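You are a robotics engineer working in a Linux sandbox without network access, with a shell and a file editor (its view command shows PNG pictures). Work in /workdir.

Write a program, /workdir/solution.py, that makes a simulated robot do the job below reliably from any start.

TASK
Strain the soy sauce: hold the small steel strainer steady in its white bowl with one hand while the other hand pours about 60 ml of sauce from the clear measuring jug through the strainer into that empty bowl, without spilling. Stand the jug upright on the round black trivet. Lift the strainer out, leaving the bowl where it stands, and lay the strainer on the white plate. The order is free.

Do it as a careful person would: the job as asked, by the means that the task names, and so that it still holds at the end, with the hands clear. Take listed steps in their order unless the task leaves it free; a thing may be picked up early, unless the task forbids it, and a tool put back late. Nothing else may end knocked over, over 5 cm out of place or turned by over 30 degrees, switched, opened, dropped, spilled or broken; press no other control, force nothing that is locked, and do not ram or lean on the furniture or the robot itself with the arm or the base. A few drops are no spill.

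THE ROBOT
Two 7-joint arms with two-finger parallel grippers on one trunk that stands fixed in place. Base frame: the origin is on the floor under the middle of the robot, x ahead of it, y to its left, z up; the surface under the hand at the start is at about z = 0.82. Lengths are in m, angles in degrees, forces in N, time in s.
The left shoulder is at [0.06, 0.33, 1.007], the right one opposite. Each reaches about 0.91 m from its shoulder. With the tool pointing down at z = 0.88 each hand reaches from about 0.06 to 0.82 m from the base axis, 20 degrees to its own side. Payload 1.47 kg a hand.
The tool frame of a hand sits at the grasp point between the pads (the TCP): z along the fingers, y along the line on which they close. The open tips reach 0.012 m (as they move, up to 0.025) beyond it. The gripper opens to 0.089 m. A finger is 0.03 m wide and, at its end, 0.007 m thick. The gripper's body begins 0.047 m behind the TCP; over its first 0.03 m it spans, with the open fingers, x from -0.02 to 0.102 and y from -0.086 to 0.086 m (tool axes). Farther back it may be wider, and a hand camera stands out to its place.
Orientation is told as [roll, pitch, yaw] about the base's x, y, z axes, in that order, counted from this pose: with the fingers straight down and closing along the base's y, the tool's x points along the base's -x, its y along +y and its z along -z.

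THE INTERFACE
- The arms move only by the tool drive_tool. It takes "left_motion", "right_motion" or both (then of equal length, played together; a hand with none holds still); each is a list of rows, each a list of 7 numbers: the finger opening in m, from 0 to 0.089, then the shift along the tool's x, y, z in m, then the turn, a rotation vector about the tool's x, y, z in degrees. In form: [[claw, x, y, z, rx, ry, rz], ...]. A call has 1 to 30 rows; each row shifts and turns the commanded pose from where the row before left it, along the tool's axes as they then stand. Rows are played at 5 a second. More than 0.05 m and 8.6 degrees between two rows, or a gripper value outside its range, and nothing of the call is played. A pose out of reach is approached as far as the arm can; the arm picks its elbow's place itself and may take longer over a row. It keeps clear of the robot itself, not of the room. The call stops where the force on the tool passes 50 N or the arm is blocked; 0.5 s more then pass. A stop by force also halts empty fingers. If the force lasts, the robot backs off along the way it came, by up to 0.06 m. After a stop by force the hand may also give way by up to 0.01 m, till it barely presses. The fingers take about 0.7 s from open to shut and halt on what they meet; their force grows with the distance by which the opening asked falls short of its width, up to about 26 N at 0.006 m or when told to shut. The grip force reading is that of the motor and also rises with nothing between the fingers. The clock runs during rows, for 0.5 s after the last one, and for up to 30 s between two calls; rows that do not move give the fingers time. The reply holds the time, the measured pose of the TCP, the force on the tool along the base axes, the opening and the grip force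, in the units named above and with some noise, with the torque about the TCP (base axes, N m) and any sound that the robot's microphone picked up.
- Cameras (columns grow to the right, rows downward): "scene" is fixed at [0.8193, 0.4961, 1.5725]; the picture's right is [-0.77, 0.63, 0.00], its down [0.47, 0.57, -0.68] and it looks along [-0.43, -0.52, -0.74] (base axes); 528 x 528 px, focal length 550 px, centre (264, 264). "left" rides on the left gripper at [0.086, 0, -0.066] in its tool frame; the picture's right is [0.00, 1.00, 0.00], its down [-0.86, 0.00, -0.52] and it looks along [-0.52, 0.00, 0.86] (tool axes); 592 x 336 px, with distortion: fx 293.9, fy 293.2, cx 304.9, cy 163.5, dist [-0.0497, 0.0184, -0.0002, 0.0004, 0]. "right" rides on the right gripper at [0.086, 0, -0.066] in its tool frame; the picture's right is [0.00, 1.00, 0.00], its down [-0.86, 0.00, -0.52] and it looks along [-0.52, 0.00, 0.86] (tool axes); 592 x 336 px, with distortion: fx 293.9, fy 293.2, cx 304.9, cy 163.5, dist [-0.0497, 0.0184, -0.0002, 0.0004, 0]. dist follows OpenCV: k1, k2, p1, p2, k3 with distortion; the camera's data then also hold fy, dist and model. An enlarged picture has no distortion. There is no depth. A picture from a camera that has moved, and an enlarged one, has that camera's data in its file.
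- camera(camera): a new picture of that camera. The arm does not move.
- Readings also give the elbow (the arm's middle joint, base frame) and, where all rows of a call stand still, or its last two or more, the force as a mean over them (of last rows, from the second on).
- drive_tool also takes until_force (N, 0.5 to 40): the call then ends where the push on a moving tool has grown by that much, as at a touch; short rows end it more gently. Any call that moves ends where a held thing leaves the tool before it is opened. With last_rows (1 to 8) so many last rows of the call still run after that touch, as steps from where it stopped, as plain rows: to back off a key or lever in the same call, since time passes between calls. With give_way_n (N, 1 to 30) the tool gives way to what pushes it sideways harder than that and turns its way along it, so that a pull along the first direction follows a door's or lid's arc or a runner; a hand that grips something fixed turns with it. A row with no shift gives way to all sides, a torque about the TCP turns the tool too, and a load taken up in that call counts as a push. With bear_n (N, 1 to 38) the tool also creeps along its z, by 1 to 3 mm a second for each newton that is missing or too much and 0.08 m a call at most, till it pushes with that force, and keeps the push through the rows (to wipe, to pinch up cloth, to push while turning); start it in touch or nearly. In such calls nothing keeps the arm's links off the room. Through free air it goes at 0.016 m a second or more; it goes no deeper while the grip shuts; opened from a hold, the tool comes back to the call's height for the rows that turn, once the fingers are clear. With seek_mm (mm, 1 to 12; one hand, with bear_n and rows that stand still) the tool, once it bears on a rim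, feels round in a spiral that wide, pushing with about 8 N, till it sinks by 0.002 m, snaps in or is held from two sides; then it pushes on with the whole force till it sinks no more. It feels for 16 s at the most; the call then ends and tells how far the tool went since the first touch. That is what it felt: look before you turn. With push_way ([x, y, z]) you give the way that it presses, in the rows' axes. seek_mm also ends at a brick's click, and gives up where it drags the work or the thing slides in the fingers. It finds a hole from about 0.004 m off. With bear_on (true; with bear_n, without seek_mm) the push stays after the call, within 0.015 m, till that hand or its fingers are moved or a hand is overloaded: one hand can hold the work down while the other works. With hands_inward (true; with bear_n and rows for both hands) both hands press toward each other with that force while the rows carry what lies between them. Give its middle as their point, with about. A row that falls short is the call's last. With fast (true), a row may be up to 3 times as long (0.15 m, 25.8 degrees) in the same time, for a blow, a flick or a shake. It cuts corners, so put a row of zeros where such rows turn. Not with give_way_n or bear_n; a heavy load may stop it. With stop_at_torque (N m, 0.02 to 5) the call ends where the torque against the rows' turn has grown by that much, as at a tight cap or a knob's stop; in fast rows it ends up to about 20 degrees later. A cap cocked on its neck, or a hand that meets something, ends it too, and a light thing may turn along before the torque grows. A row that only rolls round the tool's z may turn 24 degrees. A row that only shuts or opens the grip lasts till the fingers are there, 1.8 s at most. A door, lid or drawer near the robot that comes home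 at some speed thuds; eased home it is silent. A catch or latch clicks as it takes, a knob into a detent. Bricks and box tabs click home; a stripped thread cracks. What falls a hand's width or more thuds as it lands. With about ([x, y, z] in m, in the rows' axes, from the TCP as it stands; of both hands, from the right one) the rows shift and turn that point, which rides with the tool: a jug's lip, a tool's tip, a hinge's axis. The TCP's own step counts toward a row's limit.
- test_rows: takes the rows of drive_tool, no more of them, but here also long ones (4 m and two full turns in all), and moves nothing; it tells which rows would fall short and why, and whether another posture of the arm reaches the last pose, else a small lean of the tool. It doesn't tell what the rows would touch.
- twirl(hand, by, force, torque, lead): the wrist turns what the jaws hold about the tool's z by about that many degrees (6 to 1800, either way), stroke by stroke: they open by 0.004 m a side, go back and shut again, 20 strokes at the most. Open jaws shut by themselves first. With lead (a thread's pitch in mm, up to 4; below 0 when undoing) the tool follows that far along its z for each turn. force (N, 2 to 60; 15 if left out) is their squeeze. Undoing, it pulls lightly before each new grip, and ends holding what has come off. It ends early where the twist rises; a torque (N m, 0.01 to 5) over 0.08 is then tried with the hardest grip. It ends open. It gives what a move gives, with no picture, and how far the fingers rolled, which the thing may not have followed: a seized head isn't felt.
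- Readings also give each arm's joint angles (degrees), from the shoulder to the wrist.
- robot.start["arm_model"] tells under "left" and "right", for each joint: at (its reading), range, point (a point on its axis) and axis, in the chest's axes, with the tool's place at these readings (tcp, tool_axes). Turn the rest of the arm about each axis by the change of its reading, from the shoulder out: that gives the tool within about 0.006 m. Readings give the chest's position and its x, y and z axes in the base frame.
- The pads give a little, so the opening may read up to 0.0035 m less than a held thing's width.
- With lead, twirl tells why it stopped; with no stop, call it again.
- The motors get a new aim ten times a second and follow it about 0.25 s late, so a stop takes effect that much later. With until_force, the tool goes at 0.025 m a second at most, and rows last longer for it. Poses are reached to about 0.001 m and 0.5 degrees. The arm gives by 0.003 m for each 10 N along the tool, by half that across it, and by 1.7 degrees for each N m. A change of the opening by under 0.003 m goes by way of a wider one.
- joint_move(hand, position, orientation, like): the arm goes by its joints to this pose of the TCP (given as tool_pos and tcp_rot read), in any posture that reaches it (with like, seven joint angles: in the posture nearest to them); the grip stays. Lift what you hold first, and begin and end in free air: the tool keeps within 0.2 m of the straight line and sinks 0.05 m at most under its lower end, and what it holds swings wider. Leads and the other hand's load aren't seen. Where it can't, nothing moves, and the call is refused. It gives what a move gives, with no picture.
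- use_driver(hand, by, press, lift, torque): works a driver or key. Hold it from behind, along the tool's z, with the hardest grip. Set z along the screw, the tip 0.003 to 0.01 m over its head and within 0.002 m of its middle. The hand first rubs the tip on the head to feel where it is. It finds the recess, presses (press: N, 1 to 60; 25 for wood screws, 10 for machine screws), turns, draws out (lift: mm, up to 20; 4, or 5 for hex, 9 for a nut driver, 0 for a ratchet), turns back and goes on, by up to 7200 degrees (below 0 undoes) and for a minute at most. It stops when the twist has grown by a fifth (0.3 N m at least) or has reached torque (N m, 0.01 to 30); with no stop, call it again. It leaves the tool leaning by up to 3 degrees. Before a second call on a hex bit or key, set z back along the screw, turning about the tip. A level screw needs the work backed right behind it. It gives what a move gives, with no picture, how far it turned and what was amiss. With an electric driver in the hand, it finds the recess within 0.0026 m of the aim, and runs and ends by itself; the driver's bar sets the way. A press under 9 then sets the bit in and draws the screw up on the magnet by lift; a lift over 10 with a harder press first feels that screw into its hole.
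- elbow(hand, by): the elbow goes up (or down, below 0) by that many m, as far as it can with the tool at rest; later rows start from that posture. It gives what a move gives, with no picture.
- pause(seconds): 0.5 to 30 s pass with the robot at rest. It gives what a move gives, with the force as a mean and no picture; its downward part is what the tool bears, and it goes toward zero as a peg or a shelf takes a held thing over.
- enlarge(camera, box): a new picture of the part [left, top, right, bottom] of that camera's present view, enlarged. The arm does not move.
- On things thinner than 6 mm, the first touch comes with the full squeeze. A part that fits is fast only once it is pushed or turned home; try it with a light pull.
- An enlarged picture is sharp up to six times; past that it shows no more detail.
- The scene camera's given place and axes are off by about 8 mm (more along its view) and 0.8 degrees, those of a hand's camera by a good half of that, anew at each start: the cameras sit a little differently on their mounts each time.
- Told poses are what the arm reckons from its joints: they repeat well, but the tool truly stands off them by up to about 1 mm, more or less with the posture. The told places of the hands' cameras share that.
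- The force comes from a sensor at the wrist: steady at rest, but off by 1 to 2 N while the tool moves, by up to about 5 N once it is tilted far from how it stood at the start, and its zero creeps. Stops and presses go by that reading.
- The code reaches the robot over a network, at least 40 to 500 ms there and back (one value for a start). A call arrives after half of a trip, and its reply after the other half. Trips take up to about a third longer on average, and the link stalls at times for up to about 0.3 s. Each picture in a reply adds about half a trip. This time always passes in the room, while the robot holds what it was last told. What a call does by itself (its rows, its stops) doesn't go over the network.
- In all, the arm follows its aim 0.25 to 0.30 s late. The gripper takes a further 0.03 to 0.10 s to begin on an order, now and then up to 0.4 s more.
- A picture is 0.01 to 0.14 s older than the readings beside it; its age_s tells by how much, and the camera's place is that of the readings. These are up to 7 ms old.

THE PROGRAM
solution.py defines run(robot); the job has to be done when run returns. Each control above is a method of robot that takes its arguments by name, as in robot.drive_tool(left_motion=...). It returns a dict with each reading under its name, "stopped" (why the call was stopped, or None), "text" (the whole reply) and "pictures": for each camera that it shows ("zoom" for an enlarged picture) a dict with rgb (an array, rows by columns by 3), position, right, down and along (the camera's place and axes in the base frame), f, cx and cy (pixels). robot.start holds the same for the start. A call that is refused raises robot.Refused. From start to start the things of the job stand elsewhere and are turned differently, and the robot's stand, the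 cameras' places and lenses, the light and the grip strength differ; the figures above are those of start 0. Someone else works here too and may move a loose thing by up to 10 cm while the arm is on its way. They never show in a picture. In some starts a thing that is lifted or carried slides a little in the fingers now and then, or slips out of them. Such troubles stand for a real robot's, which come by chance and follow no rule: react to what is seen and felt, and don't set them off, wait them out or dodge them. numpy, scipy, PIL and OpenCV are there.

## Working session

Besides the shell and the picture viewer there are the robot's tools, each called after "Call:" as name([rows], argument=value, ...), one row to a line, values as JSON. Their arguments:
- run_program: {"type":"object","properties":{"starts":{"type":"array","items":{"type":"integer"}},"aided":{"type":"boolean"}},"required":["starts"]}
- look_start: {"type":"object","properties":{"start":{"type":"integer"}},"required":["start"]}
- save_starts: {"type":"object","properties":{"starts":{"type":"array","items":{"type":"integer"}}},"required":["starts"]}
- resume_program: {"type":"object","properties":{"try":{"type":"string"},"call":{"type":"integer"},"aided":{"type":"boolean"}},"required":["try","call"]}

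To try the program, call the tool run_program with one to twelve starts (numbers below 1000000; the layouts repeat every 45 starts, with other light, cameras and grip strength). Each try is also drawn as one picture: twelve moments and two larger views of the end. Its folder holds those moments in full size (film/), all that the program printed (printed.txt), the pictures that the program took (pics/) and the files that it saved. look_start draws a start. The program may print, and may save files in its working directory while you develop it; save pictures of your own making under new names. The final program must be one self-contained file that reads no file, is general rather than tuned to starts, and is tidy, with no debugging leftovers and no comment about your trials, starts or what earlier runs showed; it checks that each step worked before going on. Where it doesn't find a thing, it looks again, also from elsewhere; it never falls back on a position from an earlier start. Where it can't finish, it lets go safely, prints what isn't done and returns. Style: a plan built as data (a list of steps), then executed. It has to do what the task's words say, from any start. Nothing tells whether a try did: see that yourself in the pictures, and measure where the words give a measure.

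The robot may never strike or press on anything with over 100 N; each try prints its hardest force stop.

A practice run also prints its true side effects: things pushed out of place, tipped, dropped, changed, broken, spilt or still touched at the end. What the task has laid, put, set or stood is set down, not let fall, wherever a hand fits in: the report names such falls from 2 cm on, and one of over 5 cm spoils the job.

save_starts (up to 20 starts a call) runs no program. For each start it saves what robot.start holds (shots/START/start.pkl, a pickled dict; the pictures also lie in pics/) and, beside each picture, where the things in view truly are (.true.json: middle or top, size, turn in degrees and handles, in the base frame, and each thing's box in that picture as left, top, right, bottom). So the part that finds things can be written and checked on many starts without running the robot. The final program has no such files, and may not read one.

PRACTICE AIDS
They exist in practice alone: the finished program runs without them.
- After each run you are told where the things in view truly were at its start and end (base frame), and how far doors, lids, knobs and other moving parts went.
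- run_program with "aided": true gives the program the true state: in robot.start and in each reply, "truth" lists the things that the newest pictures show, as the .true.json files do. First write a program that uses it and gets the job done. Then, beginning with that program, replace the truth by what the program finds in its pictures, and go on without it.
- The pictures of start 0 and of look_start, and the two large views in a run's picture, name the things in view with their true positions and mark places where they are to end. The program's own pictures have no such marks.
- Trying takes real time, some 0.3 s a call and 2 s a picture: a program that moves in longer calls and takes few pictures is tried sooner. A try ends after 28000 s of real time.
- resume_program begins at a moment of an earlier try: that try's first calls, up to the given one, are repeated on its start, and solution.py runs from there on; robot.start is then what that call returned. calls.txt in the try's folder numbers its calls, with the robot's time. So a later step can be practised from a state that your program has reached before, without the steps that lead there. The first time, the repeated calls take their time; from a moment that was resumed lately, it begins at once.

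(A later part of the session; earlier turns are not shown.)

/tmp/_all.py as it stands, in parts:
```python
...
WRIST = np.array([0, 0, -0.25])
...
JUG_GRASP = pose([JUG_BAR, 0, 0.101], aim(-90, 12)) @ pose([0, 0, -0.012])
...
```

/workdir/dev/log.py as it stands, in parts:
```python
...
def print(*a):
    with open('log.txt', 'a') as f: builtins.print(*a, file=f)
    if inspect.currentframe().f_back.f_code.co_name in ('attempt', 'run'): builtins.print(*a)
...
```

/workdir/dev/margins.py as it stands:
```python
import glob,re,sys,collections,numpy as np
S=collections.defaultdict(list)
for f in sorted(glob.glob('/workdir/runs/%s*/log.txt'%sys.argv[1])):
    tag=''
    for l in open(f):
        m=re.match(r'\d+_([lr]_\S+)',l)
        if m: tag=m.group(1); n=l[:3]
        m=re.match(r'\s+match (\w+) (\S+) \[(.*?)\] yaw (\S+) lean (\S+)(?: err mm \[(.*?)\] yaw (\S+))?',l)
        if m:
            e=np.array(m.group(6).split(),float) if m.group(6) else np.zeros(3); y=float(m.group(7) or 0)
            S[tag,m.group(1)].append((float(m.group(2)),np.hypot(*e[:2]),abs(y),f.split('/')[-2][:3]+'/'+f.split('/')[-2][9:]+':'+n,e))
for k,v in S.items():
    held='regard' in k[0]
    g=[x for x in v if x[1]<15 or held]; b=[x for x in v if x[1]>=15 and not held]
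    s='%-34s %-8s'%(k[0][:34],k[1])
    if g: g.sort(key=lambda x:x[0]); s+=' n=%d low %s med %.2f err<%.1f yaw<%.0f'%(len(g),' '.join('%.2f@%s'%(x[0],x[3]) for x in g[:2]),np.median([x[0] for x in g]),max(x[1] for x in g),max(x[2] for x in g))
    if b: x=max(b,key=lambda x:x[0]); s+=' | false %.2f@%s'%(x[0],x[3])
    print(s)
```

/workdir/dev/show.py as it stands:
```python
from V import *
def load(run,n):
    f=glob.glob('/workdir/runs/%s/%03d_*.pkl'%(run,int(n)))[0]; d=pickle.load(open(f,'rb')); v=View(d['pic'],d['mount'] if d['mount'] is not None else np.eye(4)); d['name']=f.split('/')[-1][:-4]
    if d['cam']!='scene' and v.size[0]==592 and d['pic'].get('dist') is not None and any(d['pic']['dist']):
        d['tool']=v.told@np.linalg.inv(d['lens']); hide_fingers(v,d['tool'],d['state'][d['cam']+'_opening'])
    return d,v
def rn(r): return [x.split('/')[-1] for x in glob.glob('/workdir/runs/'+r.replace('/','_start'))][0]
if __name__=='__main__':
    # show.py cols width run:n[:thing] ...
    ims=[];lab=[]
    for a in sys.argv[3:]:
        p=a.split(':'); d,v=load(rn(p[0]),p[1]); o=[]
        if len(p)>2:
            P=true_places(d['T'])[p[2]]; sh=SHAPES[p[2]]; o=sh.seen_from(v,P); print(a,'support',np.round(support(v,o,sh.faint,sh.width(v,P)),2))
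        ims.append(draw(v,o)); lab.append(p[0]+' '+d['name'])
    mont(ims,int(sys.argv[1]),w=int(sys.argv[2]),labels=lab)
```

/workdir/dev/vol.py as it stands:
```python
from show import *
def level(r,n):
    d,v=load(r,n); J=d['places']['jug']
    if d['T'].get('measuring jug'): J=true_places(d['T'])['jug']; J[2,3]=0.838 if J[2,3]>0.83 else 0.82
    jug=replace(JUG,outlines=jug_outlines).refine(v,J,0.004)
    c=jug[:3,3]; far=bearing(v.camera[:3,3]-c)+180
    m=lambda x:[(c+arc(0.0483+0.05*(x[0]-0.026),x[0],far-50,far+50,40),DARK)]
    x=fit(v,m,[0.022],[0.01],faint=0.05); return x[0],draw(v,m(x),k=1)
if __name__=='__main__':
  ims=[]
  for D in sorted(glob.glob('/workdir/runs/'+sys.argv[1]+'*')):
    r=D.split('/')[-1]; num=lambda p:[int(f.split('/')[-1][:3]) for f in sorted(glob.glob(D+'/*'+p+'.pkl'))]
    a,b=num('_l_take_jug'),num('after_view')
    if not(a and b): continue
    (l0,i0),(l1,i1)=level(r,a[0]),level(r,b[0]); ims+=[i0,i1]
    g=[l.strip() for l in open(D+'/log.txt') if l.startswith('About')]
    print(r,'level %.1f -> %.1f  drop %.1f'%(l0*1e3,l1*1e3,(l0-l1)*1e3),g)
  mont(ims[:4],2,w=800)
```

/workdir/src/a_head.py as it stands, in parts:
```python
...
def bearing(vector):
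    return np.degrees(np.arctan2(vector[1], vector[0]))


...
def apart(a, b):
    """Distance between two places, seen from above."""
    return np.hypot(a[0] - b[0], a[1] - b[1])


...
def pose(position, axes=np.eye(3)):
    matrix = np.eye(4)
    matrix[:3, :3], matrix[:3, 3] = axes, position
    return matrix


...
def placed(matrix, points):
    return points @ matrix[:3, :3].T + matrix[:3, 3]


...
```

View /workdir/runs/014_start11/film.png

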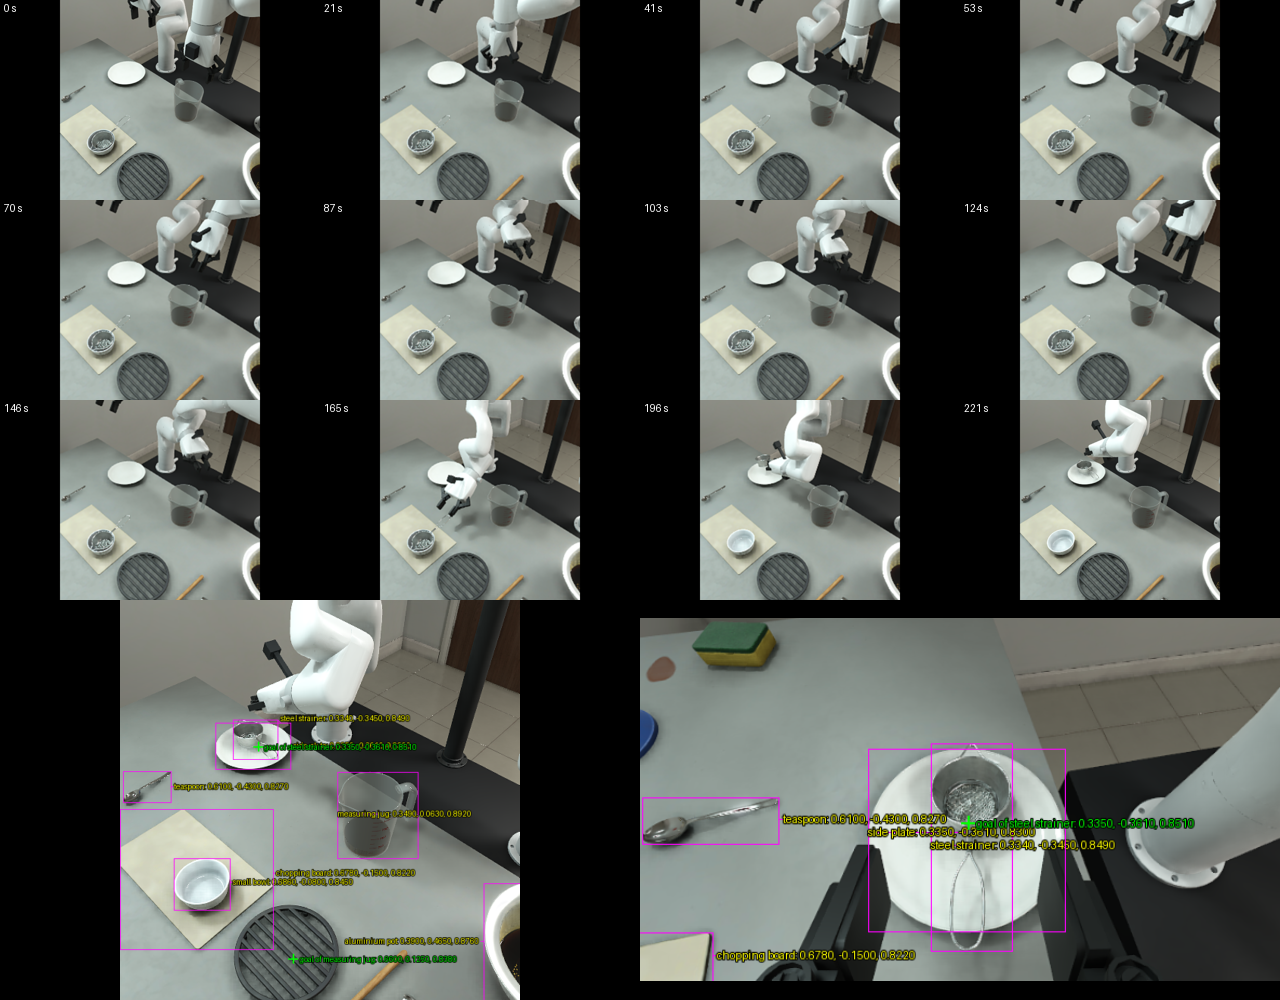

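```bash
cd /workdir; grep -n -B14 -A14 "missed" runs/014_start8/log.txt | cut -c1-220; echo; grep -n -B6 -A22 "left the tool" runs/014_start1/log.txt | cut -c1-220 | head -50
```

```text
12-        match jug 0.79 [0.3215 0.0894 0.82  ] yaw -5.8 lean 0.0 err mm [-3.1  4.   0. ] yaw 0.2
13-008_l_take_jug.look_out
14-  9   l t=16.2 joint[0] take_jug.sight_jug.swing.travel [0.2624 0.0899 1.0826] [ 71 -46   1 144 -32  73  78] elb 1.25 F [0.0, 0.0, 0.5] M [-0.02, 0.05, -0.01] 0.0888  
15-010_l_take_jug.sight_jug
16-        match jug 0.75 [0.3223 0.088  0.82  ] yaw 163.5 lean 0.0 err mm [-2.2  2.6  0. ] yaw 169.5
17-        best stand [0.36 0.09 0.82] 150.0 awk 0.056507673456763996 0.0 clear [0.1049 0.1068 0.1087 0.1106 0.1125 0.1145 0.1164 0.1183 0.1202 0.1222 0.1241 0.1262]
18- 11   l t=19.3 joint[0] take_jug.slide_jug.swing.travel [0.2384 0.1124 1.0417] [ 49 -39   2 138   1  81  33] elb 1.27 F [-0.1, 0.0, 0.2] M [0.0, -0.01, 0.0] 0.0888  
19- 12   l t=20.6 drive[1] take_jug.slide_jug.grip [0.2388 0.1133 1.0425] [ 49 -39   1 138   1  81  33] elb 1.27 F [0.0, -0.1, 0.2] M [0.02, 0.01, 0.0] 0.05  
20-013_l_take_jug.slide_jug
21-        match jug 0.59 [0.3231 0.0867 0.82  ] yaw 165.1 lean 0.0 err mm [-1.5  1.3  0. ] yaw 171.1
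22- 14   l t=22.5 drive[3] take_jug.slide_jug [0.2396 0.1097 0.9924] [ 48 -38   2 146   1  72  34] elb 1.27 F [-0.1, 0.1, 0.2] M [-0.01, -0.01, 0.0] 0.05  
23- 15   l t=25.6 drive[9] take_jug.slide_jug [0.2397 0.109  0.942 ] [ 48 -36   3 153   2  63  34] elb 1.27 F [-0.1, 0.1, 0.2] M [-0.04, 0.0, 0.0] 0.05  
24- 16   l t=27.0 drive[1] take_jug.slide_jug.grip [0.2397 0.109  0.9422] [ 48 -36   3 153   2  63  34] elb 1.27 F [-0.1, 0.0, 0.2] M [-0.01, -0.02, -0.01] 0.0  
25- 17   l t=28.4 drive[1] take_jug.slide_jug.grip [0.2397 0.109  0.9422] [ 48 -36   3 153   2  63  34] elb 1.27 F [-0.2, -0.1, 0.2] M [0.0, -0.02, 0.0] 0.0496  
26:pour about 60 ml through the strainer: the fingers missed the jug's handle
27- 18   l t=30.4 drive[6] take_stock.let_go [0.2395 0.1092 0.9927] [ 47 -38   3 146   2  72  34] elb 1.27 F [-0.1, 0.0, 0.2] M [-0.01, 0.0, -0.01] 0.0496  
28- 19   l t=32.1 drive[5] take_stock.let_go.rise.shift [0.2392 0.1095 1.0701] [ 48 -38   2 133   1  85  34] elb 1.27 F [-0.4, 0.0, 0.1] M [-0.01, -0.04, -0.01] 0.0496  
29- 20   l t=33.7 joint[0] take_jug.look_out.swing.travel [0.3761 0.1405 1.2139] [ 52 -39  -4 122 -30  73  51] elb 1.27 F [-0.5, -0.1, 0.2] M [0.01, -0.04, 0.01] 0.0496  
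30-021_l_take_jug.look_out
31- 22   l t=35.6 joint[0] take_jug.sight_jug.swing.travel [0.2631 0.0874 1.0823] [ 71 -46   0 143 -33  73  78] elb 1.25 F [0.0, 0.7, -0.1] M [-0.08, 0.01, -0.06] 0.0496  
32-023_l_take_jug.sight_jug
33-        match jug 0.74 [0.3222 0.088  0.82  ] yaw -5.5 lean 0.0 err mm [-2.3  2.6  0. ] yaw 0.5
34-        best stand [0.36 0.09 0.82] 150.0 awk 1.121869973259105 0.0 clear [0.1049 0.1068 0.1087 0.1106 0.1125 0.1145 0.1164 0.1183 0.1202 0.1222 0.1241 0.1262]
35- 24   l t=42.1 joint[0] take_jug.slide_jug.swing.travel [0.4083 0.0796 1.0421] [  55  -10  -18  115   -3   75 -147] elb 1.30 F [0.1, 0.0, 0.2] M [-0.02, 0.01, -0.01] 0.0496  
36- 25   l t=43.2 drive[1] take_jug.slide_jug.grip [0.4083 0.0798 1.0419] [  55  -10  -18  115   -3   75 -147] elb 1.30 F [0.0, 0.1, 0.0] M [-0.03, 0.01, -0.01] 0.0496  
37-026_l_take_jug.slide_jug
38-        match jug 0.83 [0.3205 0.0872 0.82  ] yaw -6.0 lean 0.0 err mm [-4.1  1.8  0. ] yaw 0.0
39- 27   l t=44.9 drive[3] take_jug.slide_jug [0.4078 0.0778 0.9918] [  55   -9  -18  122   -3   66 -148] elb 1.30 F [0.0, 0.2, 0.3] M [-0.03, 0.01, -0.01] 0.0496  
40- 28   l t=48.0 drive[9] take_jug.slide_jug [0.4073 0.0774 0.9422] [  54   -6  -18  128   -2   58 -149] elb 1.30 F [-0.2, 0.0, 0.3] M [-0.02, -0.02, 0.0] 0.0496  

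187-112   l t=162.1 drive[6] after_view.let_go [0.5386 0.2541 0.964 ] [  36   -8  -11  152 -121   57  147] elb 1.30 F [0.4, -1.1, -0.3] M [0.05, -0.02, 0.18] 0.03  
188-113   l t=164.0 drive[6] after_view.let_go.rise.shift [0.5385 0.2541 1.0698] [  37  -23  -13  148 -110   51  126] elb 1.30 F [0.3, -1.4, -0.1] M [0.04, 0.02, 0.2] 0.03  
189-114   l t=166.1 joint[0] jug_stands.swing.travel [0.5603 0.1875 1.1271] [ 32 -20  -8 129 -53  36  67] elb 1.30 F [-0.2, -0.8, -0.5] M [0.08, -0.07, 0.09] 0.03  
190-115_l_jug_stands
191-        match trivet 0.84 [0.6831 0.2101 0.82  ] yaw 0.0 lean 0.0 err mm [1.1 0.1 0. ] yaw 0.0
192-        match jug 0.77 [0.6839 0.2075 0.838 ] yaw 110.3 lean 0.0 err mm [1.  0.1 0. ] yaw -0.7
193:116   r t=170.1 drive[12] lay_strainer.bring [ 0.5833 -0.0061  0.9272] [  45   15   -7  123 -125   34  145] elb 1.28 F [0.1, 0.0, 0.3] M [0.0, 0.05, -0.01] 0.0 stopped in row 12 (right hand): the held thing left the 
194:lay the strainer on the plate: stopped in row 12 (right hand): the held thing left the tool; the commanded pose is now the measured one
195-117   r t=171.4 drive[1] take_stock.let_go.grip [ 0.5833 -0.0061  0.9269] [  45   15   -7  123 -125   34  145] elb 1.28 F [0.0, 0.2, 0.3] M [-0.01, 0.05, -0.04] 0.0548  
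196-118   r t=173.5 drive[7] take_stock.let_go.rise.shift [ 0.5833 -0.0061  1.0698] [  43    1   -7  120 -101   27  115] elb 1.30 F [0.2, 0.2, 0.2] M [-0.01, 0.04, -0.04] 0.0548  
197-119   l t=176.0 joint[0] strainer_lies.sight_strainer.swing.park.travel [0.3773 0.38   1.1935] [-16 -55   1 136  10  64 -16] elb 1.22 F [0.4, -0.7, -0.2] M [0.09, 0.03, 0.08] 0.03  
198-120   r t=177.3 drive[3] strainer_lies.sight_strainer.swing.travel [ 0.5623 -0.0089  1.0375] [ 43   0  -7 123 -90  25 105] elb 1.30 F [-0.1, 0.4, 0.5] M [-0.02, 0.05, -0.06] 0.0548  
199-121_r_strainer_lies.sight_strainer
200-        match strainer 0.76 [0.7042 0.0004 0.828 ] yaw -170.0 lean 0.0 err mm [ 1.7 -0.4  0. ] yaw 0.0
201-        match bowl 0.95 [0.709  0.0039 0.824 ] yaw 0.0 lean 0.0 err mm [ 2.  -1.1  0. ] yaw 0.0
202-        match plate 0.23 [0.7045 0.0185 0.82  ] yaw 0.0 lean 0.0 err mm [272.5 218.5   0. ] yaw 0.0
203-122   r t=179.6 drive[2] take_strainer.sight_strainer.swing.travel [ 0.5613 -0.0254  1.0377] [ 41  -2  -9 125 -94  19 106] elb 1.30 F [0.0, 0.5, 0.5] M [-0.04, 0.07, -0.08] 0.0548  
204-123_r_take_strainer.sight_strainer
205-        match strainer 0.71 [0.7039 0.0013 0.828 ] yaw -169.8 lean 0.0 err mm [1.4 0.4 0. ] yaw 0.2
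206-        match bowl 0.95 [0.7087 0.0043 0.824 ] yaw 0.0 lean 0.0 err mm [ 1.7 -0.7  0. ] yaw 0.0
207-        match plate 0.22 [ 0.706  -0.0053  0.82  ] yaw 0.0 lean 0.0 err mm [274.  194.7   0. ] yaw 0.0
208-124   r t=182.5 drive[6] take_strainer [ 0.5638 -0.0239  0.923 ] [  42   10   -5  129 -133   34  150] elb 1.29 F [0.2, 0.2, 0.2] M [-0.01, 0.03, -0.03] 0.0548  
209-125_r_take_strainer
210-        match strainer 0.73 [ 0.7038 -0.0001  0.828 ] yaw -170.7 lean 0.0 err mm [ 1.3 -1.   0. ] yaw -0.7
211-126   r t=185.9 drive[9] take_strainer [ 0.5816 -0.0202  0.8756] [  43   20   -7  125 -136   37  156] elb 1.27 F [-0.1, 0.2, 0.3] M [-0.01, 0.03, -0.04] 0.0548  
212-127   r t=187.2 drive[1] take_strainer.take.grip [ 0.5816 -0.0202  0.8756] [  43   20   -7  125 -136   37  156] elb 1.27 F [-0.2, 0.2, 0.5] M [-0.01, 0.03, -0.04] 0.0292  
213-128   r t=190.3 drive[12] lay_strainer.bring [ 0.5816 -0.0202  0.9267] [  43   13   -7  125 -131   32  148] elb 1.28 F [-0.1, 0.3, -0.2] M [-0.01, 0.04, -0.06] 0.0292  
214-129   l t=193.0 pause[0] lay_strainer [0.3774 0.3801 1.1936] [-16 -55   1 136  10  64 -16] elb 1.22 F [-0.2, -0.6, 0.0] M [0.07, -0.02, 0.06] 0.03  
215-130_r_lay_strainer
216-        match strainer 0.72 [ 0.7047 -0.0004  0.8778] yaw -169.5 lean 1.7 err mm [ 2.2 -1.3 -1.2] yaw 0.5
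```

```bash
cd /workdir/dev; python margins.py 014; python vol.py 014; grep -h INHAND ../runs/014_*/log.txt | sort | awk '{print $2,$3,$4,$5,$6,$7,$8,$9,$10}' | head -70
```

```text
r_search.look_out                  plate    n=10 low 0.93@014/11:003 0.94@014/14:003 med 0.99 err<4.4 yaw<0
r_search.look_out                  trivet   | false 0.31@014/3:003
r_search.look_out                  jug      | false 0.46@014/8:003
l_search.look_out                  bowl     n=10 low 0.82@014/14:005 0.87@014/4:005 med 0.91 err<5.1 yaw<0
l_search.look_out                  trivet   n=10 low 0.88@014/11:005 0.90@014/4:005 med 0.95 err<6.5 yaw<0
l_search.look_out                  jug      n=11 low 0.00@014/3:005 0.64@014/11:007 med 0.80 err<5.2 yaw<163
l_take_jug.sight_jug               jug      n=18 low 0.69@014/1:010 0.74@014/8:023 med 0.83 err<3.9 yaw<170
l_take_jug.slide_jug               jug      n=21 low 0.59@014/8:013 0.62@014/11:022 med 0.76 err<4.5 yaw<171
l_take_jug                         jug      n=26 low 0.55@014/12:027 0.57@014/4:027 med 0.74 err<3.7 yaw<4
l_hover_jug.regard_jug             jug      n=104 low 0.12@014/8:045 0.12@014/8:045 med 0.36 err<51.2 yaw<5
r_take_strainer.sight_strainer     strainer n=11 low 0.68@014/6:035 0.71@014/1:123 med 0.73 err<4.2 yaw<1
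r_take_strainer.sight_strainer     bowl     n=11 low 0.58@014/6:035 0.92@014/15:036 med 0.98 err<4.7 yaw<0
r_take_strainer.sight_strainer     plate    | false 0.27@014/8:049
r_take_strainer                    strainer n=20 low 0.56@014/12:037 0.60@014/4:037 med 0.73 err<5.2 yaw<1
l_regard_jug                       jug      n=9 low 0.57@014/1:042 0.57@014/15:043 med 0.65 err<4.8 yaw<1
r_pour                             strainer n=9 low 0.69@014/14:048 0.72@014/3:047 med 0.74 err<3.8 yaw<1
l_pour.regard_jug                  jug      n=18 low 0.71@014/1:049 0.71@014/3:052 med 0.74 err<64.8 yaw<1
l_stand_jug.regard_jug             jug      n=9 low 0.59@014/1:101 0.63@014/15:103 med 0.67 err<4.8 yaw<1
l_jug_stands                       trivet   n=9 low 0.70@014/4:111 0.73@014/14:116 med 0.79 err<5.2 yaw<0
l_jug_stands                       jug      n=9 low 0.68@014/12:115 0.74@014/4:111 med 0.77 err<5.0 yaw<1
r_strainer_lies.sight_strainer     strainer n=12 low 0.71@014/16:126 0.75@014/11:094 med 0.80 err<4.0 yaw<1
r_strainer_lies.sight_strainer     bowl     n=2 low 0.95@014/1:121 0.98@014/11:094 med 0.96 err<2.3 yaw<0
r_strainer_lies.sight_strainer     plate    n=10 low 0.94@014/1:139 0.94@014/11:126 med 0.98 err<3.9 yaw<0 | false 0.23@014/1:121
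r_lay_strainer                     strainer n=13 low 0.29@014/11:109 0.67@014/3:122 med 0.71 err<8.2 yaw<2
r_lay_strainer.sight_plate         plate    n=13 low 0.54@014/15:126 0.55@014/3:126 med 0.79 err<3.2 yaw<0
r_search.look_out                  bowl     | false 0.27@014/16:003
014_start1 level 26.8 -> 20.1  drop 6.6 ['About 64 ml are in the bowl.']
014_start12 level 28.1 -> 20.5  drop 7.6 ['About 63 ml are in the bowl.']
014_start14 level 27.9 -> 20.3  drop 7.6 ['About 59 ml are in the bowl.']
014_start15 level 27.3 -> 19.1  drop 8.2 ['About 62 ml are in the bowl.']
014_start16 level 25.2 -> 18.5  drop 6.7 ['About 62 ml are in the bowl.']
014_start3 level 25.1 -> 18.4  drop 6.7 ['About 62 ml are in the bowl.']
014_start4 level 25.1 -> 19.7  drop 5.4 ['About 61 ml are in the bowl.']
014_start6 level 26.3 -> 18.0  drop 8.3 ['About 65 ml are in the bowl.']
014_start8 level 23.3 -> 17.2  drop 6.1 ['About 62 ml are in the bowl.']
jug [ 0. 1. -5.] [ 4.1 -1.3 1.2]
jug [ 0.1 0.3 -5.5] [ 2.1 -0. 0.8]
jug [ 0.3 0.8 -3.2] [ 2.4 -0.5 1.5]
jug [ 0.4 0.3 -7.3] [ 1.9 -1.5 -0.3]
jug [ 0.4 0.8 -2.4] [ 2.8 -0.8 1.5]
jug [ 0.5 0.2 -4.1] [0.6 0.5 1.5] 
jug [ 0.5 -0.1 -3.8] [ 0.3 -0.8 0.4]
jug [ 0.6 0.6 -1.8] [ 2.4 -4.4 1.3]
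jug [ 0.7 -0.2 -3.5] [-0. -0.8 0.3] 
jug [ 0.8 1. -6. ] [ 2.9 -1.5
jug [ 0.8 1.2 -2.4] [ 2.5 -0.5 1.8]
jug [ 0.8 -0. -8.1] [ 1.6 -0.7 0.1]
jug [ 0.9 0.5 -5. ] [ 2.2 -1.9
jug [ 1. 0.6 -2.3] [ 2.4 -4.6 1.2]
jug [ 1. 0.7 -6. ] [ 2.8 -1.4
jug [ 1.1 0.8 -3.3] [ 2.5 -0.8 1.8]
jug [ 1.2 0.7 -7.2] [ 2.8 -1.1 1.1]
jug [ 1.4 0.5 -8.4] [ 2.2 -1.3 0.3]
jug [ 1.4 1.1 -4.2] [ 4.2 -5.3 1.
jug [ 1.5 -0.1 -3.2] [ 0.2 -2.3 0.3]
jug [ 1.6 0.4 -4.4] [ 1.4 -0.9 0.9]
jug [ 1.6 0.7 -7.4] [ 2.8 -1. 1.5]
jug [ 1.7 0.1 -6.4] [ 1.4 -1.6 0.5]
jug [ 2. 0.5 -8.2] [ 2.5 -0.9 1.4]
jug [ 2.1 0.8 -0.3] [ 3.6 -4.9 1.
jug [ 2.4 1.2 -2.9] [ 4.4 -8.3 1.3]
jug [ 2.4 -0.1 -6.8] [ 1.1 -1.5 0.3]
jug [ 2.5 0.9 -3.7] [ 3. -4.9 1.5]
jug [ 2.5 -0.2 -5.2] [-0.4 -1.7 0.9] 
jug [ 2.9 0.3 -0.8] [ 2. -4.4 0.9]
jug [ 3. 0.9 -4.7] [ 2.7 -2.5 1.4]
jug [ 3.7 1. -0.9] [ 4.2 -10.6 1.4]
jug [ 4. 1.3 -1.9] [ 3.3 -7.8 2.2]
jug [-0.1 -0.4 -4.5] [ 0.4 -0.5 -0.2] 
jug [-0.4 0.4 -2.3] [1.8 0.1 1.3]  
jug [-0.4 0.8 -2.4] [ 3.1 -1.1 1.1] 
jug [-0.4 0.9 -3.9] [ 3.2 -2. 1. ]
jug [-0.5 0.8 -6.6] [ 3.5 -1.4 0.2] 
jug [-0.6 0.1 -6.7] [ 2.1 -1. -0.2] 
jug [-0.7 1.2 -3.6] [ 3.7 -2.1 1.1] 
jug [-1. 0.9 -3.9] [ 3.3 -2.1 0.9] 
jug [-1.1 1. -5.1] [ 4. -1.5 0.6] 
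jug [-1.5 0.6 -5.9] [ 2.5 -0.8 0.2] 
jug [-2.6 0.6 -1.5] [ 1.2 -1.4 0.8] 
jug [5.7 1. 3.6] [ 3.8 -11. 2.1] 
jug [6. 1.1 4.3] [ 3.7 -13.8 2. ]
strainer [ 0.3 0.1 -0.6] [ 0.2 -0.4 -1.1]
strainer [ 0.5 0.1 -0.7] [ 0.2 -0.4 -1.3]
strainer [ 0.7 -0.6 3.6] [-0.5 0.3 -0.7] 
strainer [ 0.8 -0.1 3.2] [-0.5 -0.5 -0.4] 
strainer [ 0.8 -0.1 3.2] [-0.7 -0.8 -1.6] 
strainer [ 0.9 -0.5 3.4] [-0.4 0.2 -0.6] 
strainer [ 2.1 -0.2 5.6] [ -0.9 -15.5 1.6]
strainer [-0. -0.2 -0.4] [-0.7 -0.8 -1.2]  
strainer [-0.1 -0.7 4.4] [-0.8 -0.2 -0.2]  
strainer [-0.2 -0.1 -0.4] [-0.5 -0.4 -0.6]  
strainer [-0.3 -0.2 -0.4] [-0.7 -0.3 -0.8]  
strainer [-0.3 -0.4 2.5] [ 0. -0.2 -0.9] 
strainer [-0.4 -0.7 3.5] [-2.1 -0.9 0.1]  
strainer [-0.5 -0.4 2.2] [-0.4 0. -1.4]  
strainer [-0.7 0.1 1.7] [ 1. -0.6 -2. ]
strainer [-0.9 0.2 2.4] [ 0.9 -0.7 -2.6] 
strainer [-0.9 -0.1 2.2] [ 0.9 -0.5 -1.5] 
strainer [-0.9 -0.4 1.6] [-0.6 -0.3 0.3]  
strainer [-1. -0.7 3.8] [-2.1 -0.6 -0.1]  
strainer [-1.2 0.3 0.8] [ 0.3 -1.4 -1.5] 
strainer [-1.2 -0.4 2.3] [-0.6 -0.2 0.4]  
strainer [-1.4 0.3 0.6] [ 0.5 -1.2 -0.7] 
strainer [-1.4 -0.3 4.5] [-1.9 -0.7 -0.7]  
strainer [-1.9 0.3 0.9] [ 0.5 -1.1 -0.6] 
```

```bash
cd /workdir/dev; for s in 1 3 4 6 8 12 14 15 16; do echo -n "$s: "; grep -h WEIGHT ../runs/014_start$s/log.txt | awk '{printf "%s ", $NF}'; grep -h GAUGE ../runs/014_start$s/log.txt | tail -4 | awk '{printf "%s@%s ", $2,$4}'; echo;  grep -h "INHAND jug" ../runs/014_start$s/log.txt | sed 's/INHAND jug//' | tr -s ' ' | tr '\n' '|'; echo; done; cat vol.py; python show.py 2 640 014/8:10 014/8:13 014/8:23 014/8:45
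```

```text
1: -3.6 -2.8666666666666667 52.0@74.18 54.0@74.33 56.0@74.48 64.0@0.00 
 [ 1.5 -0.1 -3.2] [ 0.2 -2.3 0.3]| [ 2.9 0.3 -0.8] [ 2. -4.4 0.9]| [ 2.1 0.8 -0.3] [ 3.6 -4.9 1. ]| [5.7 1. 3.6] [ 3.8 -11. 2.1]| [6. 1.1 4.3] [ 3.7 -13.8 2. ]|
3: -2.6999999999999997 -2.0666666666666664 53.0@73.71 54.0@73.86 55.0@74.01 62.0@0.00 
 [ 0.7 -0.2 -3.5] [-0. -0.8 0.3]| [ 0.9 0.5 -5. ] [ 2.2 -1.9 1. ]| [-0.4 0.9 -3.9] [ 3.2 -2. 1. ]| [-0.7 1.2 -3.6] [ 3.7 -2.1 1.1]| [-1. 0.9 -3.9] [ 3.3 -2.1 0.9]|
4: -2.2666666666666666 -1.7 41.0@72.82 51.0@73.05 58.0@73.20 61.0@0.00 
 [ 2.5 -0.2 -5.2] [-0.4 -1.7 0.9]| [ 1.6 0.4 -4.4] [ 1.4 -0.9 0.9]| [ 0.3 0.8 -3.2] [ 2.4 -0.5 1.5]| [ 1.1 0.8 -3.3] [ 2.5 -0.8 1.8]| [ 3. 0.9 -4.7] [ 2.7 -2.5 1.4]|
6: -3.233333333333333 -2.733333333333333 49.0@74.23 54.0@74.38 59.0@74.53 65.0@0.00 
 [ 0.5 -0.1 -3.8] [ 0.3 -0.8 0.4]| [-0.4 0.4 -2.3] [1.8 0.1 1.3]| [-0.4 0.8 -2.4] [ 3.1 -1.1 1.1]| [ 0.8 1.2 -2.4] [ 2.5 -0.5 1.8]| [ 0.4 0.8 -2.4] [ 2.8 -0.8 1.5]|
8: -3.1333333333333333 -2.3666666666666667 44.0@73.75 54.0@73.90 57.0@74.05 62.0@0.00 
 [ 2.4 -0.1 -6.8] [ 1.1 -1.5 0.3]| [ 1.7 0.1 -6.4] [ 1.4 -1.6 0.5]| [ 1.4 1.1 -4.2] [ 4.2 -5.3 1. ]| [ 4. 1.3 -1.9] [ 3.3 -7.8 2.2]| [ 2.4 1.2 -2.9] [ 4.4 -8.3 1.3]|
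12: -3.0 -2.1333333333333333 41.0@72.80 52.0@73.02 58.0@73.17 63.0@0.00 
 [-0.1 -0.4 -4.5] [ 0.4 -0.5 -0.2]| [-0.6 0.1 -6.7] [ 2.1 -1. -0.2]| [-1.5 0.6 -5.9] [ 2.5 -0.8 0.2]| [-0.5 0.8 -6.6] [ 3.5 -1.4 0.2]| [ 0.4 0.3 -7.3] [ 1.9 -1.5 -0.3]|
14: -3.6333333333333333 -3.1333333333333333 46.0@72.70 53.0@72.85 56.0@73.00 59.0@0.00 
 [-2.6 0.6 -1.5] [ 1.2 -1.4 0.8]| [ 0.6 0.6 -1.8] [ 2.4 -4.4 1.3]| [ 1. 0.6 -2.3] [ 2.4 -4.6 1.2]| [ 2.5 0.9 -3.7] [ 3. -4.9 1.5]| [ 3.7 1. -0.9] [ 4.2 -10.6 1.4]|
15: -2.3333333333333335 -1.6666666666666667 50.0@72.87 53.0@73.02 59.0@73.17 62.0@0.00 
 [ 0.5 0.2 -4.1] [0.6 0.5 1.5]| [ 0.8 -0. -8.1] [ 1.6 -0.7 0.1]| [ 2. 0.5 -8.2] [ 2.5 -0.9 1.4]| [ 1.2 0.7 -7.2] [ 2.8 -1.1 1.1]| [ 1.6 0.7 -7.4] [ 2.8 -1. 1.5]| [ 1.4 0.5 -8.4] [ 2.2 -1.3 0.3]|
16: -5.333333333333333 -4.766666666666667 47.0@73.87 54.0@74.02 56.0@74.17 62.0@0.00 
 [ 0.1 0.3 -5.5] [ 2.1 -0. 0.8]| [ 1. 0.7 -6. ] [ 2.8 -1.4 0.8]| [-1.1 1. -5.1] [ 4. -1.5 0.6]| [ 0. 1. -5.] [ 4.1 -1.3 1.2]| [ 0.8 1. -6. ] [ 2.9 -1.5 0.6]|
from show import *
def level(r,n):
    d,v=load(r,n); J=d['places']['jug']
    if d['T'].get('measuring jug'): J=true_places(d['T'])['jug']; J[2,3]=0.838 if J[2,3]>0.83 else 0.82
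    jug=replace(JUG,outlines=jug_outlines).refine(v,J,0.004)
    c=jug[:3,3]; far=bearing(v.camera[:3,3]-c)+180
    m=lambda x:[(c+arc(0.0483+0.05*(x[0]-0.026),x[0],far-50,far+50,40),DARK)]
    x=fit(v,m,[0.022],[0.01],faint=0.05); return x[0],draw(v,m(x),k=1)
if __name__=='__main__':
  ims=[]
  for D in sorted(glob.glob('/workdir/runs/'+sys.argv[1]+'*')):
    r=D.split('/')[-1]; num=lambda p:[int(f.split('/')[-1][:3]) for f in sorted(glob.glob(D+'/*'+p+'.pkl'))]
    a,b=num('_l_take_jug'),num('after_view')
    if not(a and b): continue
    (l0,i0),(l1,i1)=level(r,a[0]),level(r,b[0]); ims+=[i0,i1]
    g=[l.strip() for l in open(D+'/log.txt') if l.startswith('About')]
    print(r,'level %.1f -> %.1f  drop %.1f'%(l0*1e3,l1*1e3,(l0-l1)*1e3),g)
  mont(ims[:4],2,w=800)
```

View /workdir/dev/v.png

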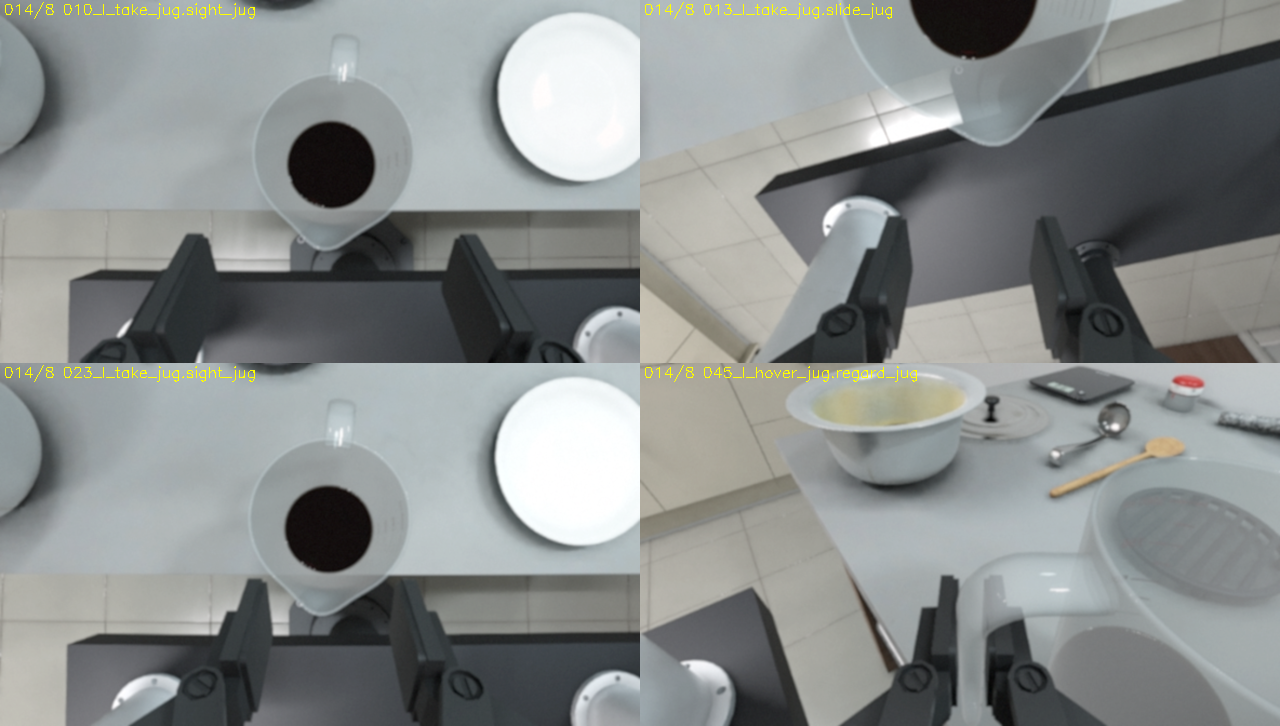

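```bash
cd /workdir/dev; cat show.py; cat t3.py; cat > t6.py <<'E'
from show import *
rows=[]
for D in sorted(glob.glob('/workdir/runs/01[234]_*')):
    fs=sorted(glob.glob(D+'/*_l_take_jug.pkl'))
    if not fs: continue
    d=pickle.load(open(fs[-1],'rb')); J=d['places']['jug']; w=placed(J@JUG_GRASP@pose([0,0,-0.06]),WRIST)
    rows.append((apart(w,[0.06,-0.33]),D.split('/')[-1],J[:2,3].round(3),round(bearing(J[:3,0])),w.round(3),apart(w,[0,0]),np.round(d['state']['left_joint angles']).astype(int)))
for r in sorted(rows,key=lambda r:r[0]): print('%.3f'%r[0],*r[1:5],'%.3f'%r[5],r[6])
E
python t6.py
```

```text
from V import *
def load(run,n):
    f=glob.glob('/workdir/runs/%s/%03d_*.pkl'%(run,int(n)))[0]; d=pickle.load(open(f,'rb')); v=View(d['pic'],d['mount'] if d['mount'] is not None else np.eye(4)); d['name']=f.split('/')[-1][:-4]
    if d['cam']!='scene' and v.size[0]==592 and d['pic'].get('dist') is not None and any(d['pic']['dist']):
        d['tool']=v.told@np.linalg.inv(d['lens']); hide_fingers(v,d['tool'],d['state'][d['cam']+'_opening'])
    return d,v
def rn(r): return [x.split('/')[-1] for x in glob.glob('/workdir/runs/'+r.replace('/','_start'))][0]
if __name__=='__main__':
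    # show.py cols width run:n[:thing] ...
    ims=[];lab=[]
    for a in sys.argv[3:]:
        p=a.split(':'); d,v=load(rn(p[0]),p[1]); o=[]
        if len(p)>2:
            P=true_places(d['T'])[p[2]]; sh=SHAPES[p[2]]; o=sh.seen_from(v,P); print(a,'support',np.round(support(v,o,sh.faint,sh.width(v,P)),2))
        ims.append(draw(v,o)); lab.append(p[0]+' '+d['name'])
    mont(ims,int(sys.argv[1]),w=int(sys.argv[2]),labels=lab)
from show import *
import re
name=sys.argv[1]; pat=sys.argv[2]; sh=SHAPES[name]; seen=set()
for f in sorted(glob.glob('/workdir/runs/%s/*.pkl'%sys.argv[3])):
    if not re.search(pat,f): continue
    r=f.split('/')[-2]; n=int(f.split('/')[-1][:3]); d,v=load(r,n)
    key=(r,tuple(v.camera[:3,3].round(2)))
    if key in seen: continue
    seen.add(key); P=true_places(d['T']).get(name)
    if P is None: continue
    vis=v.sees(trace(v,sh.seen_from(v,P))[0]).mean()
    near=P[:3,3]+[0.03,-0.02,0] if vis>0.5 else v.camera[:3,3]+v.camera[:3,2]*(v.camera[2,3]-0.85)/-v.camera[2,2]
    p=replace(sh,enough=0).find(v,around(near,0.14),sh.base if name!='jug' else P[2,3],0.5 if name!='jug' else 0.25,[])
    if p is None: print(r,d['name'][:30],'vis %.2f'%vis,None); continue
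    print(r,d['name'][:30],'vis %.2f'%vis,'m %.2f'%sh.match(v,p,0.25),np.round(support(v,sh.seen_from(v,p),sh.faint,sh.width(v,p)),2),'err',((p-P)[:2,3]*1000).round(1),'%.1f'%(wrap(bearing(p[:3,0])-bearing(P[:3,0]))*sh.turns))
0.158 013_start26 [0.394 0.013] 159 [ 0.195 -0.248  0.988] 0.316 [ 56  48  34  81 -50 136 161]
0.161 014_start11 [0.36  0.046] 150 [ 0.123 -0.182  0.988] 0.220 [ 84  20   2 103 -42 126 145]
0.200 013_start13 [0.359 0.093] 152 [ 0.129 -0.142  0.988] 0.191 [ 80  22   4 116 -37 113 157]
0.210 014_start8 [0.357 0.091] 148 [ 0.111 -0.126  0.988] 0.168 [ 82  20   3 120 -39 111 156]
0.218 013_start2 [0.405 0.089] 152 [ 0.175 -0.145  0.988] 0.227 [ 76  23   3 114 -42 111 153]
0.238 014_start12 [0.405 0.107] 149 [ 0.164 -0.116  0.988] 0.201 [ 76  19   3 121 -44 109 154]
0.244 013_start25 [0.358 0.135] 151 [ 0.123 -0.095  0.988] 0.155 [ 72  15  12 127 -38 111 159]
0.248 014_start15 [0.358 0.137] 150 [ 0.12  -0.09   0.988] 0.150 [ 80  15   4 127 -38 109 158]
0.249 014_start1 [0.447 0.091] 147 [ 0.198 -0.123  0.988] 0.233 [ 66  22   9 118 -51 108 151]
0.262 012_start9 [0.358 0.152] 150 [ 0.121 -0.075  0.988] 0.143 [ 80  12   4 131 -38 108 159]
0.262 014_start14 [0.385 0.147] 151 [ 0.151 -0.084  0.988] 0.173 [ 76  14   3 128 -41 108 156]
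0.270 014_start3 [0.449 0.119] 150 [ 0.21  -0.106  0.988] 0.235 [ 71  21   0 118 -47 107 151]
0.271 013_start30 [0.361 0.161] 150 [ 0.124 -0.066  0.988] 0.141 [ 75  10   8 133 -39 108 159]
0.280 013_start10 [0.374 0.166] 150 [ 0.135 -0.06   0.988] 0.148 [ 76  10   6 134 -40 107 158]
0.306 013_start0 [0.38  0.195] 152 [ 0.148 -0.037  0.988] 0.153 [ 71   7   7 139 -41 105 158]
0.318 013_start22 [0.418 0.194] 152 [ 0.185 -0.038  0.988] 0.189 [ 69   8   4 137 -46 103 155]
0.341 012_start35 [0.463 0.195] 150 [ 0.225 -0.032  0.988] 0.228 [ 61   9   5 136 -53 100 153]
0.353 013_start40 [0.425 0.244] 160 [ 0.23  -0.02   0.988] 0.231 [ 61   8   5 136 -45 104 156]
0.381 012_start7 [0.406 0.285] 160 [0.212 0.02  0.988] 0.213 [ 60   1   5 146 -44 102 157]
0.396 014_start16 [0.402 0.3  ] 159 [0.203 0.039 0.988] 0.207 [ 58   1   6 146 -44 102 157]
0.396 014_start4 [0.401 0.301] 159 [0.201 0.04  0.988] 0.205 [ 58  -1   6 148 -45 102 157]
0.413 013_start43 [0.419 0.317] 163 [0.237 0.043 0.988] 0.241 [ 54   0   6 147 -47 101 156]
0.418 014_start6 [0.417 0.316] 158 [0.212 0.059 0.988] 0.220 [ 55  -2   6 150 -48 100 156]
```

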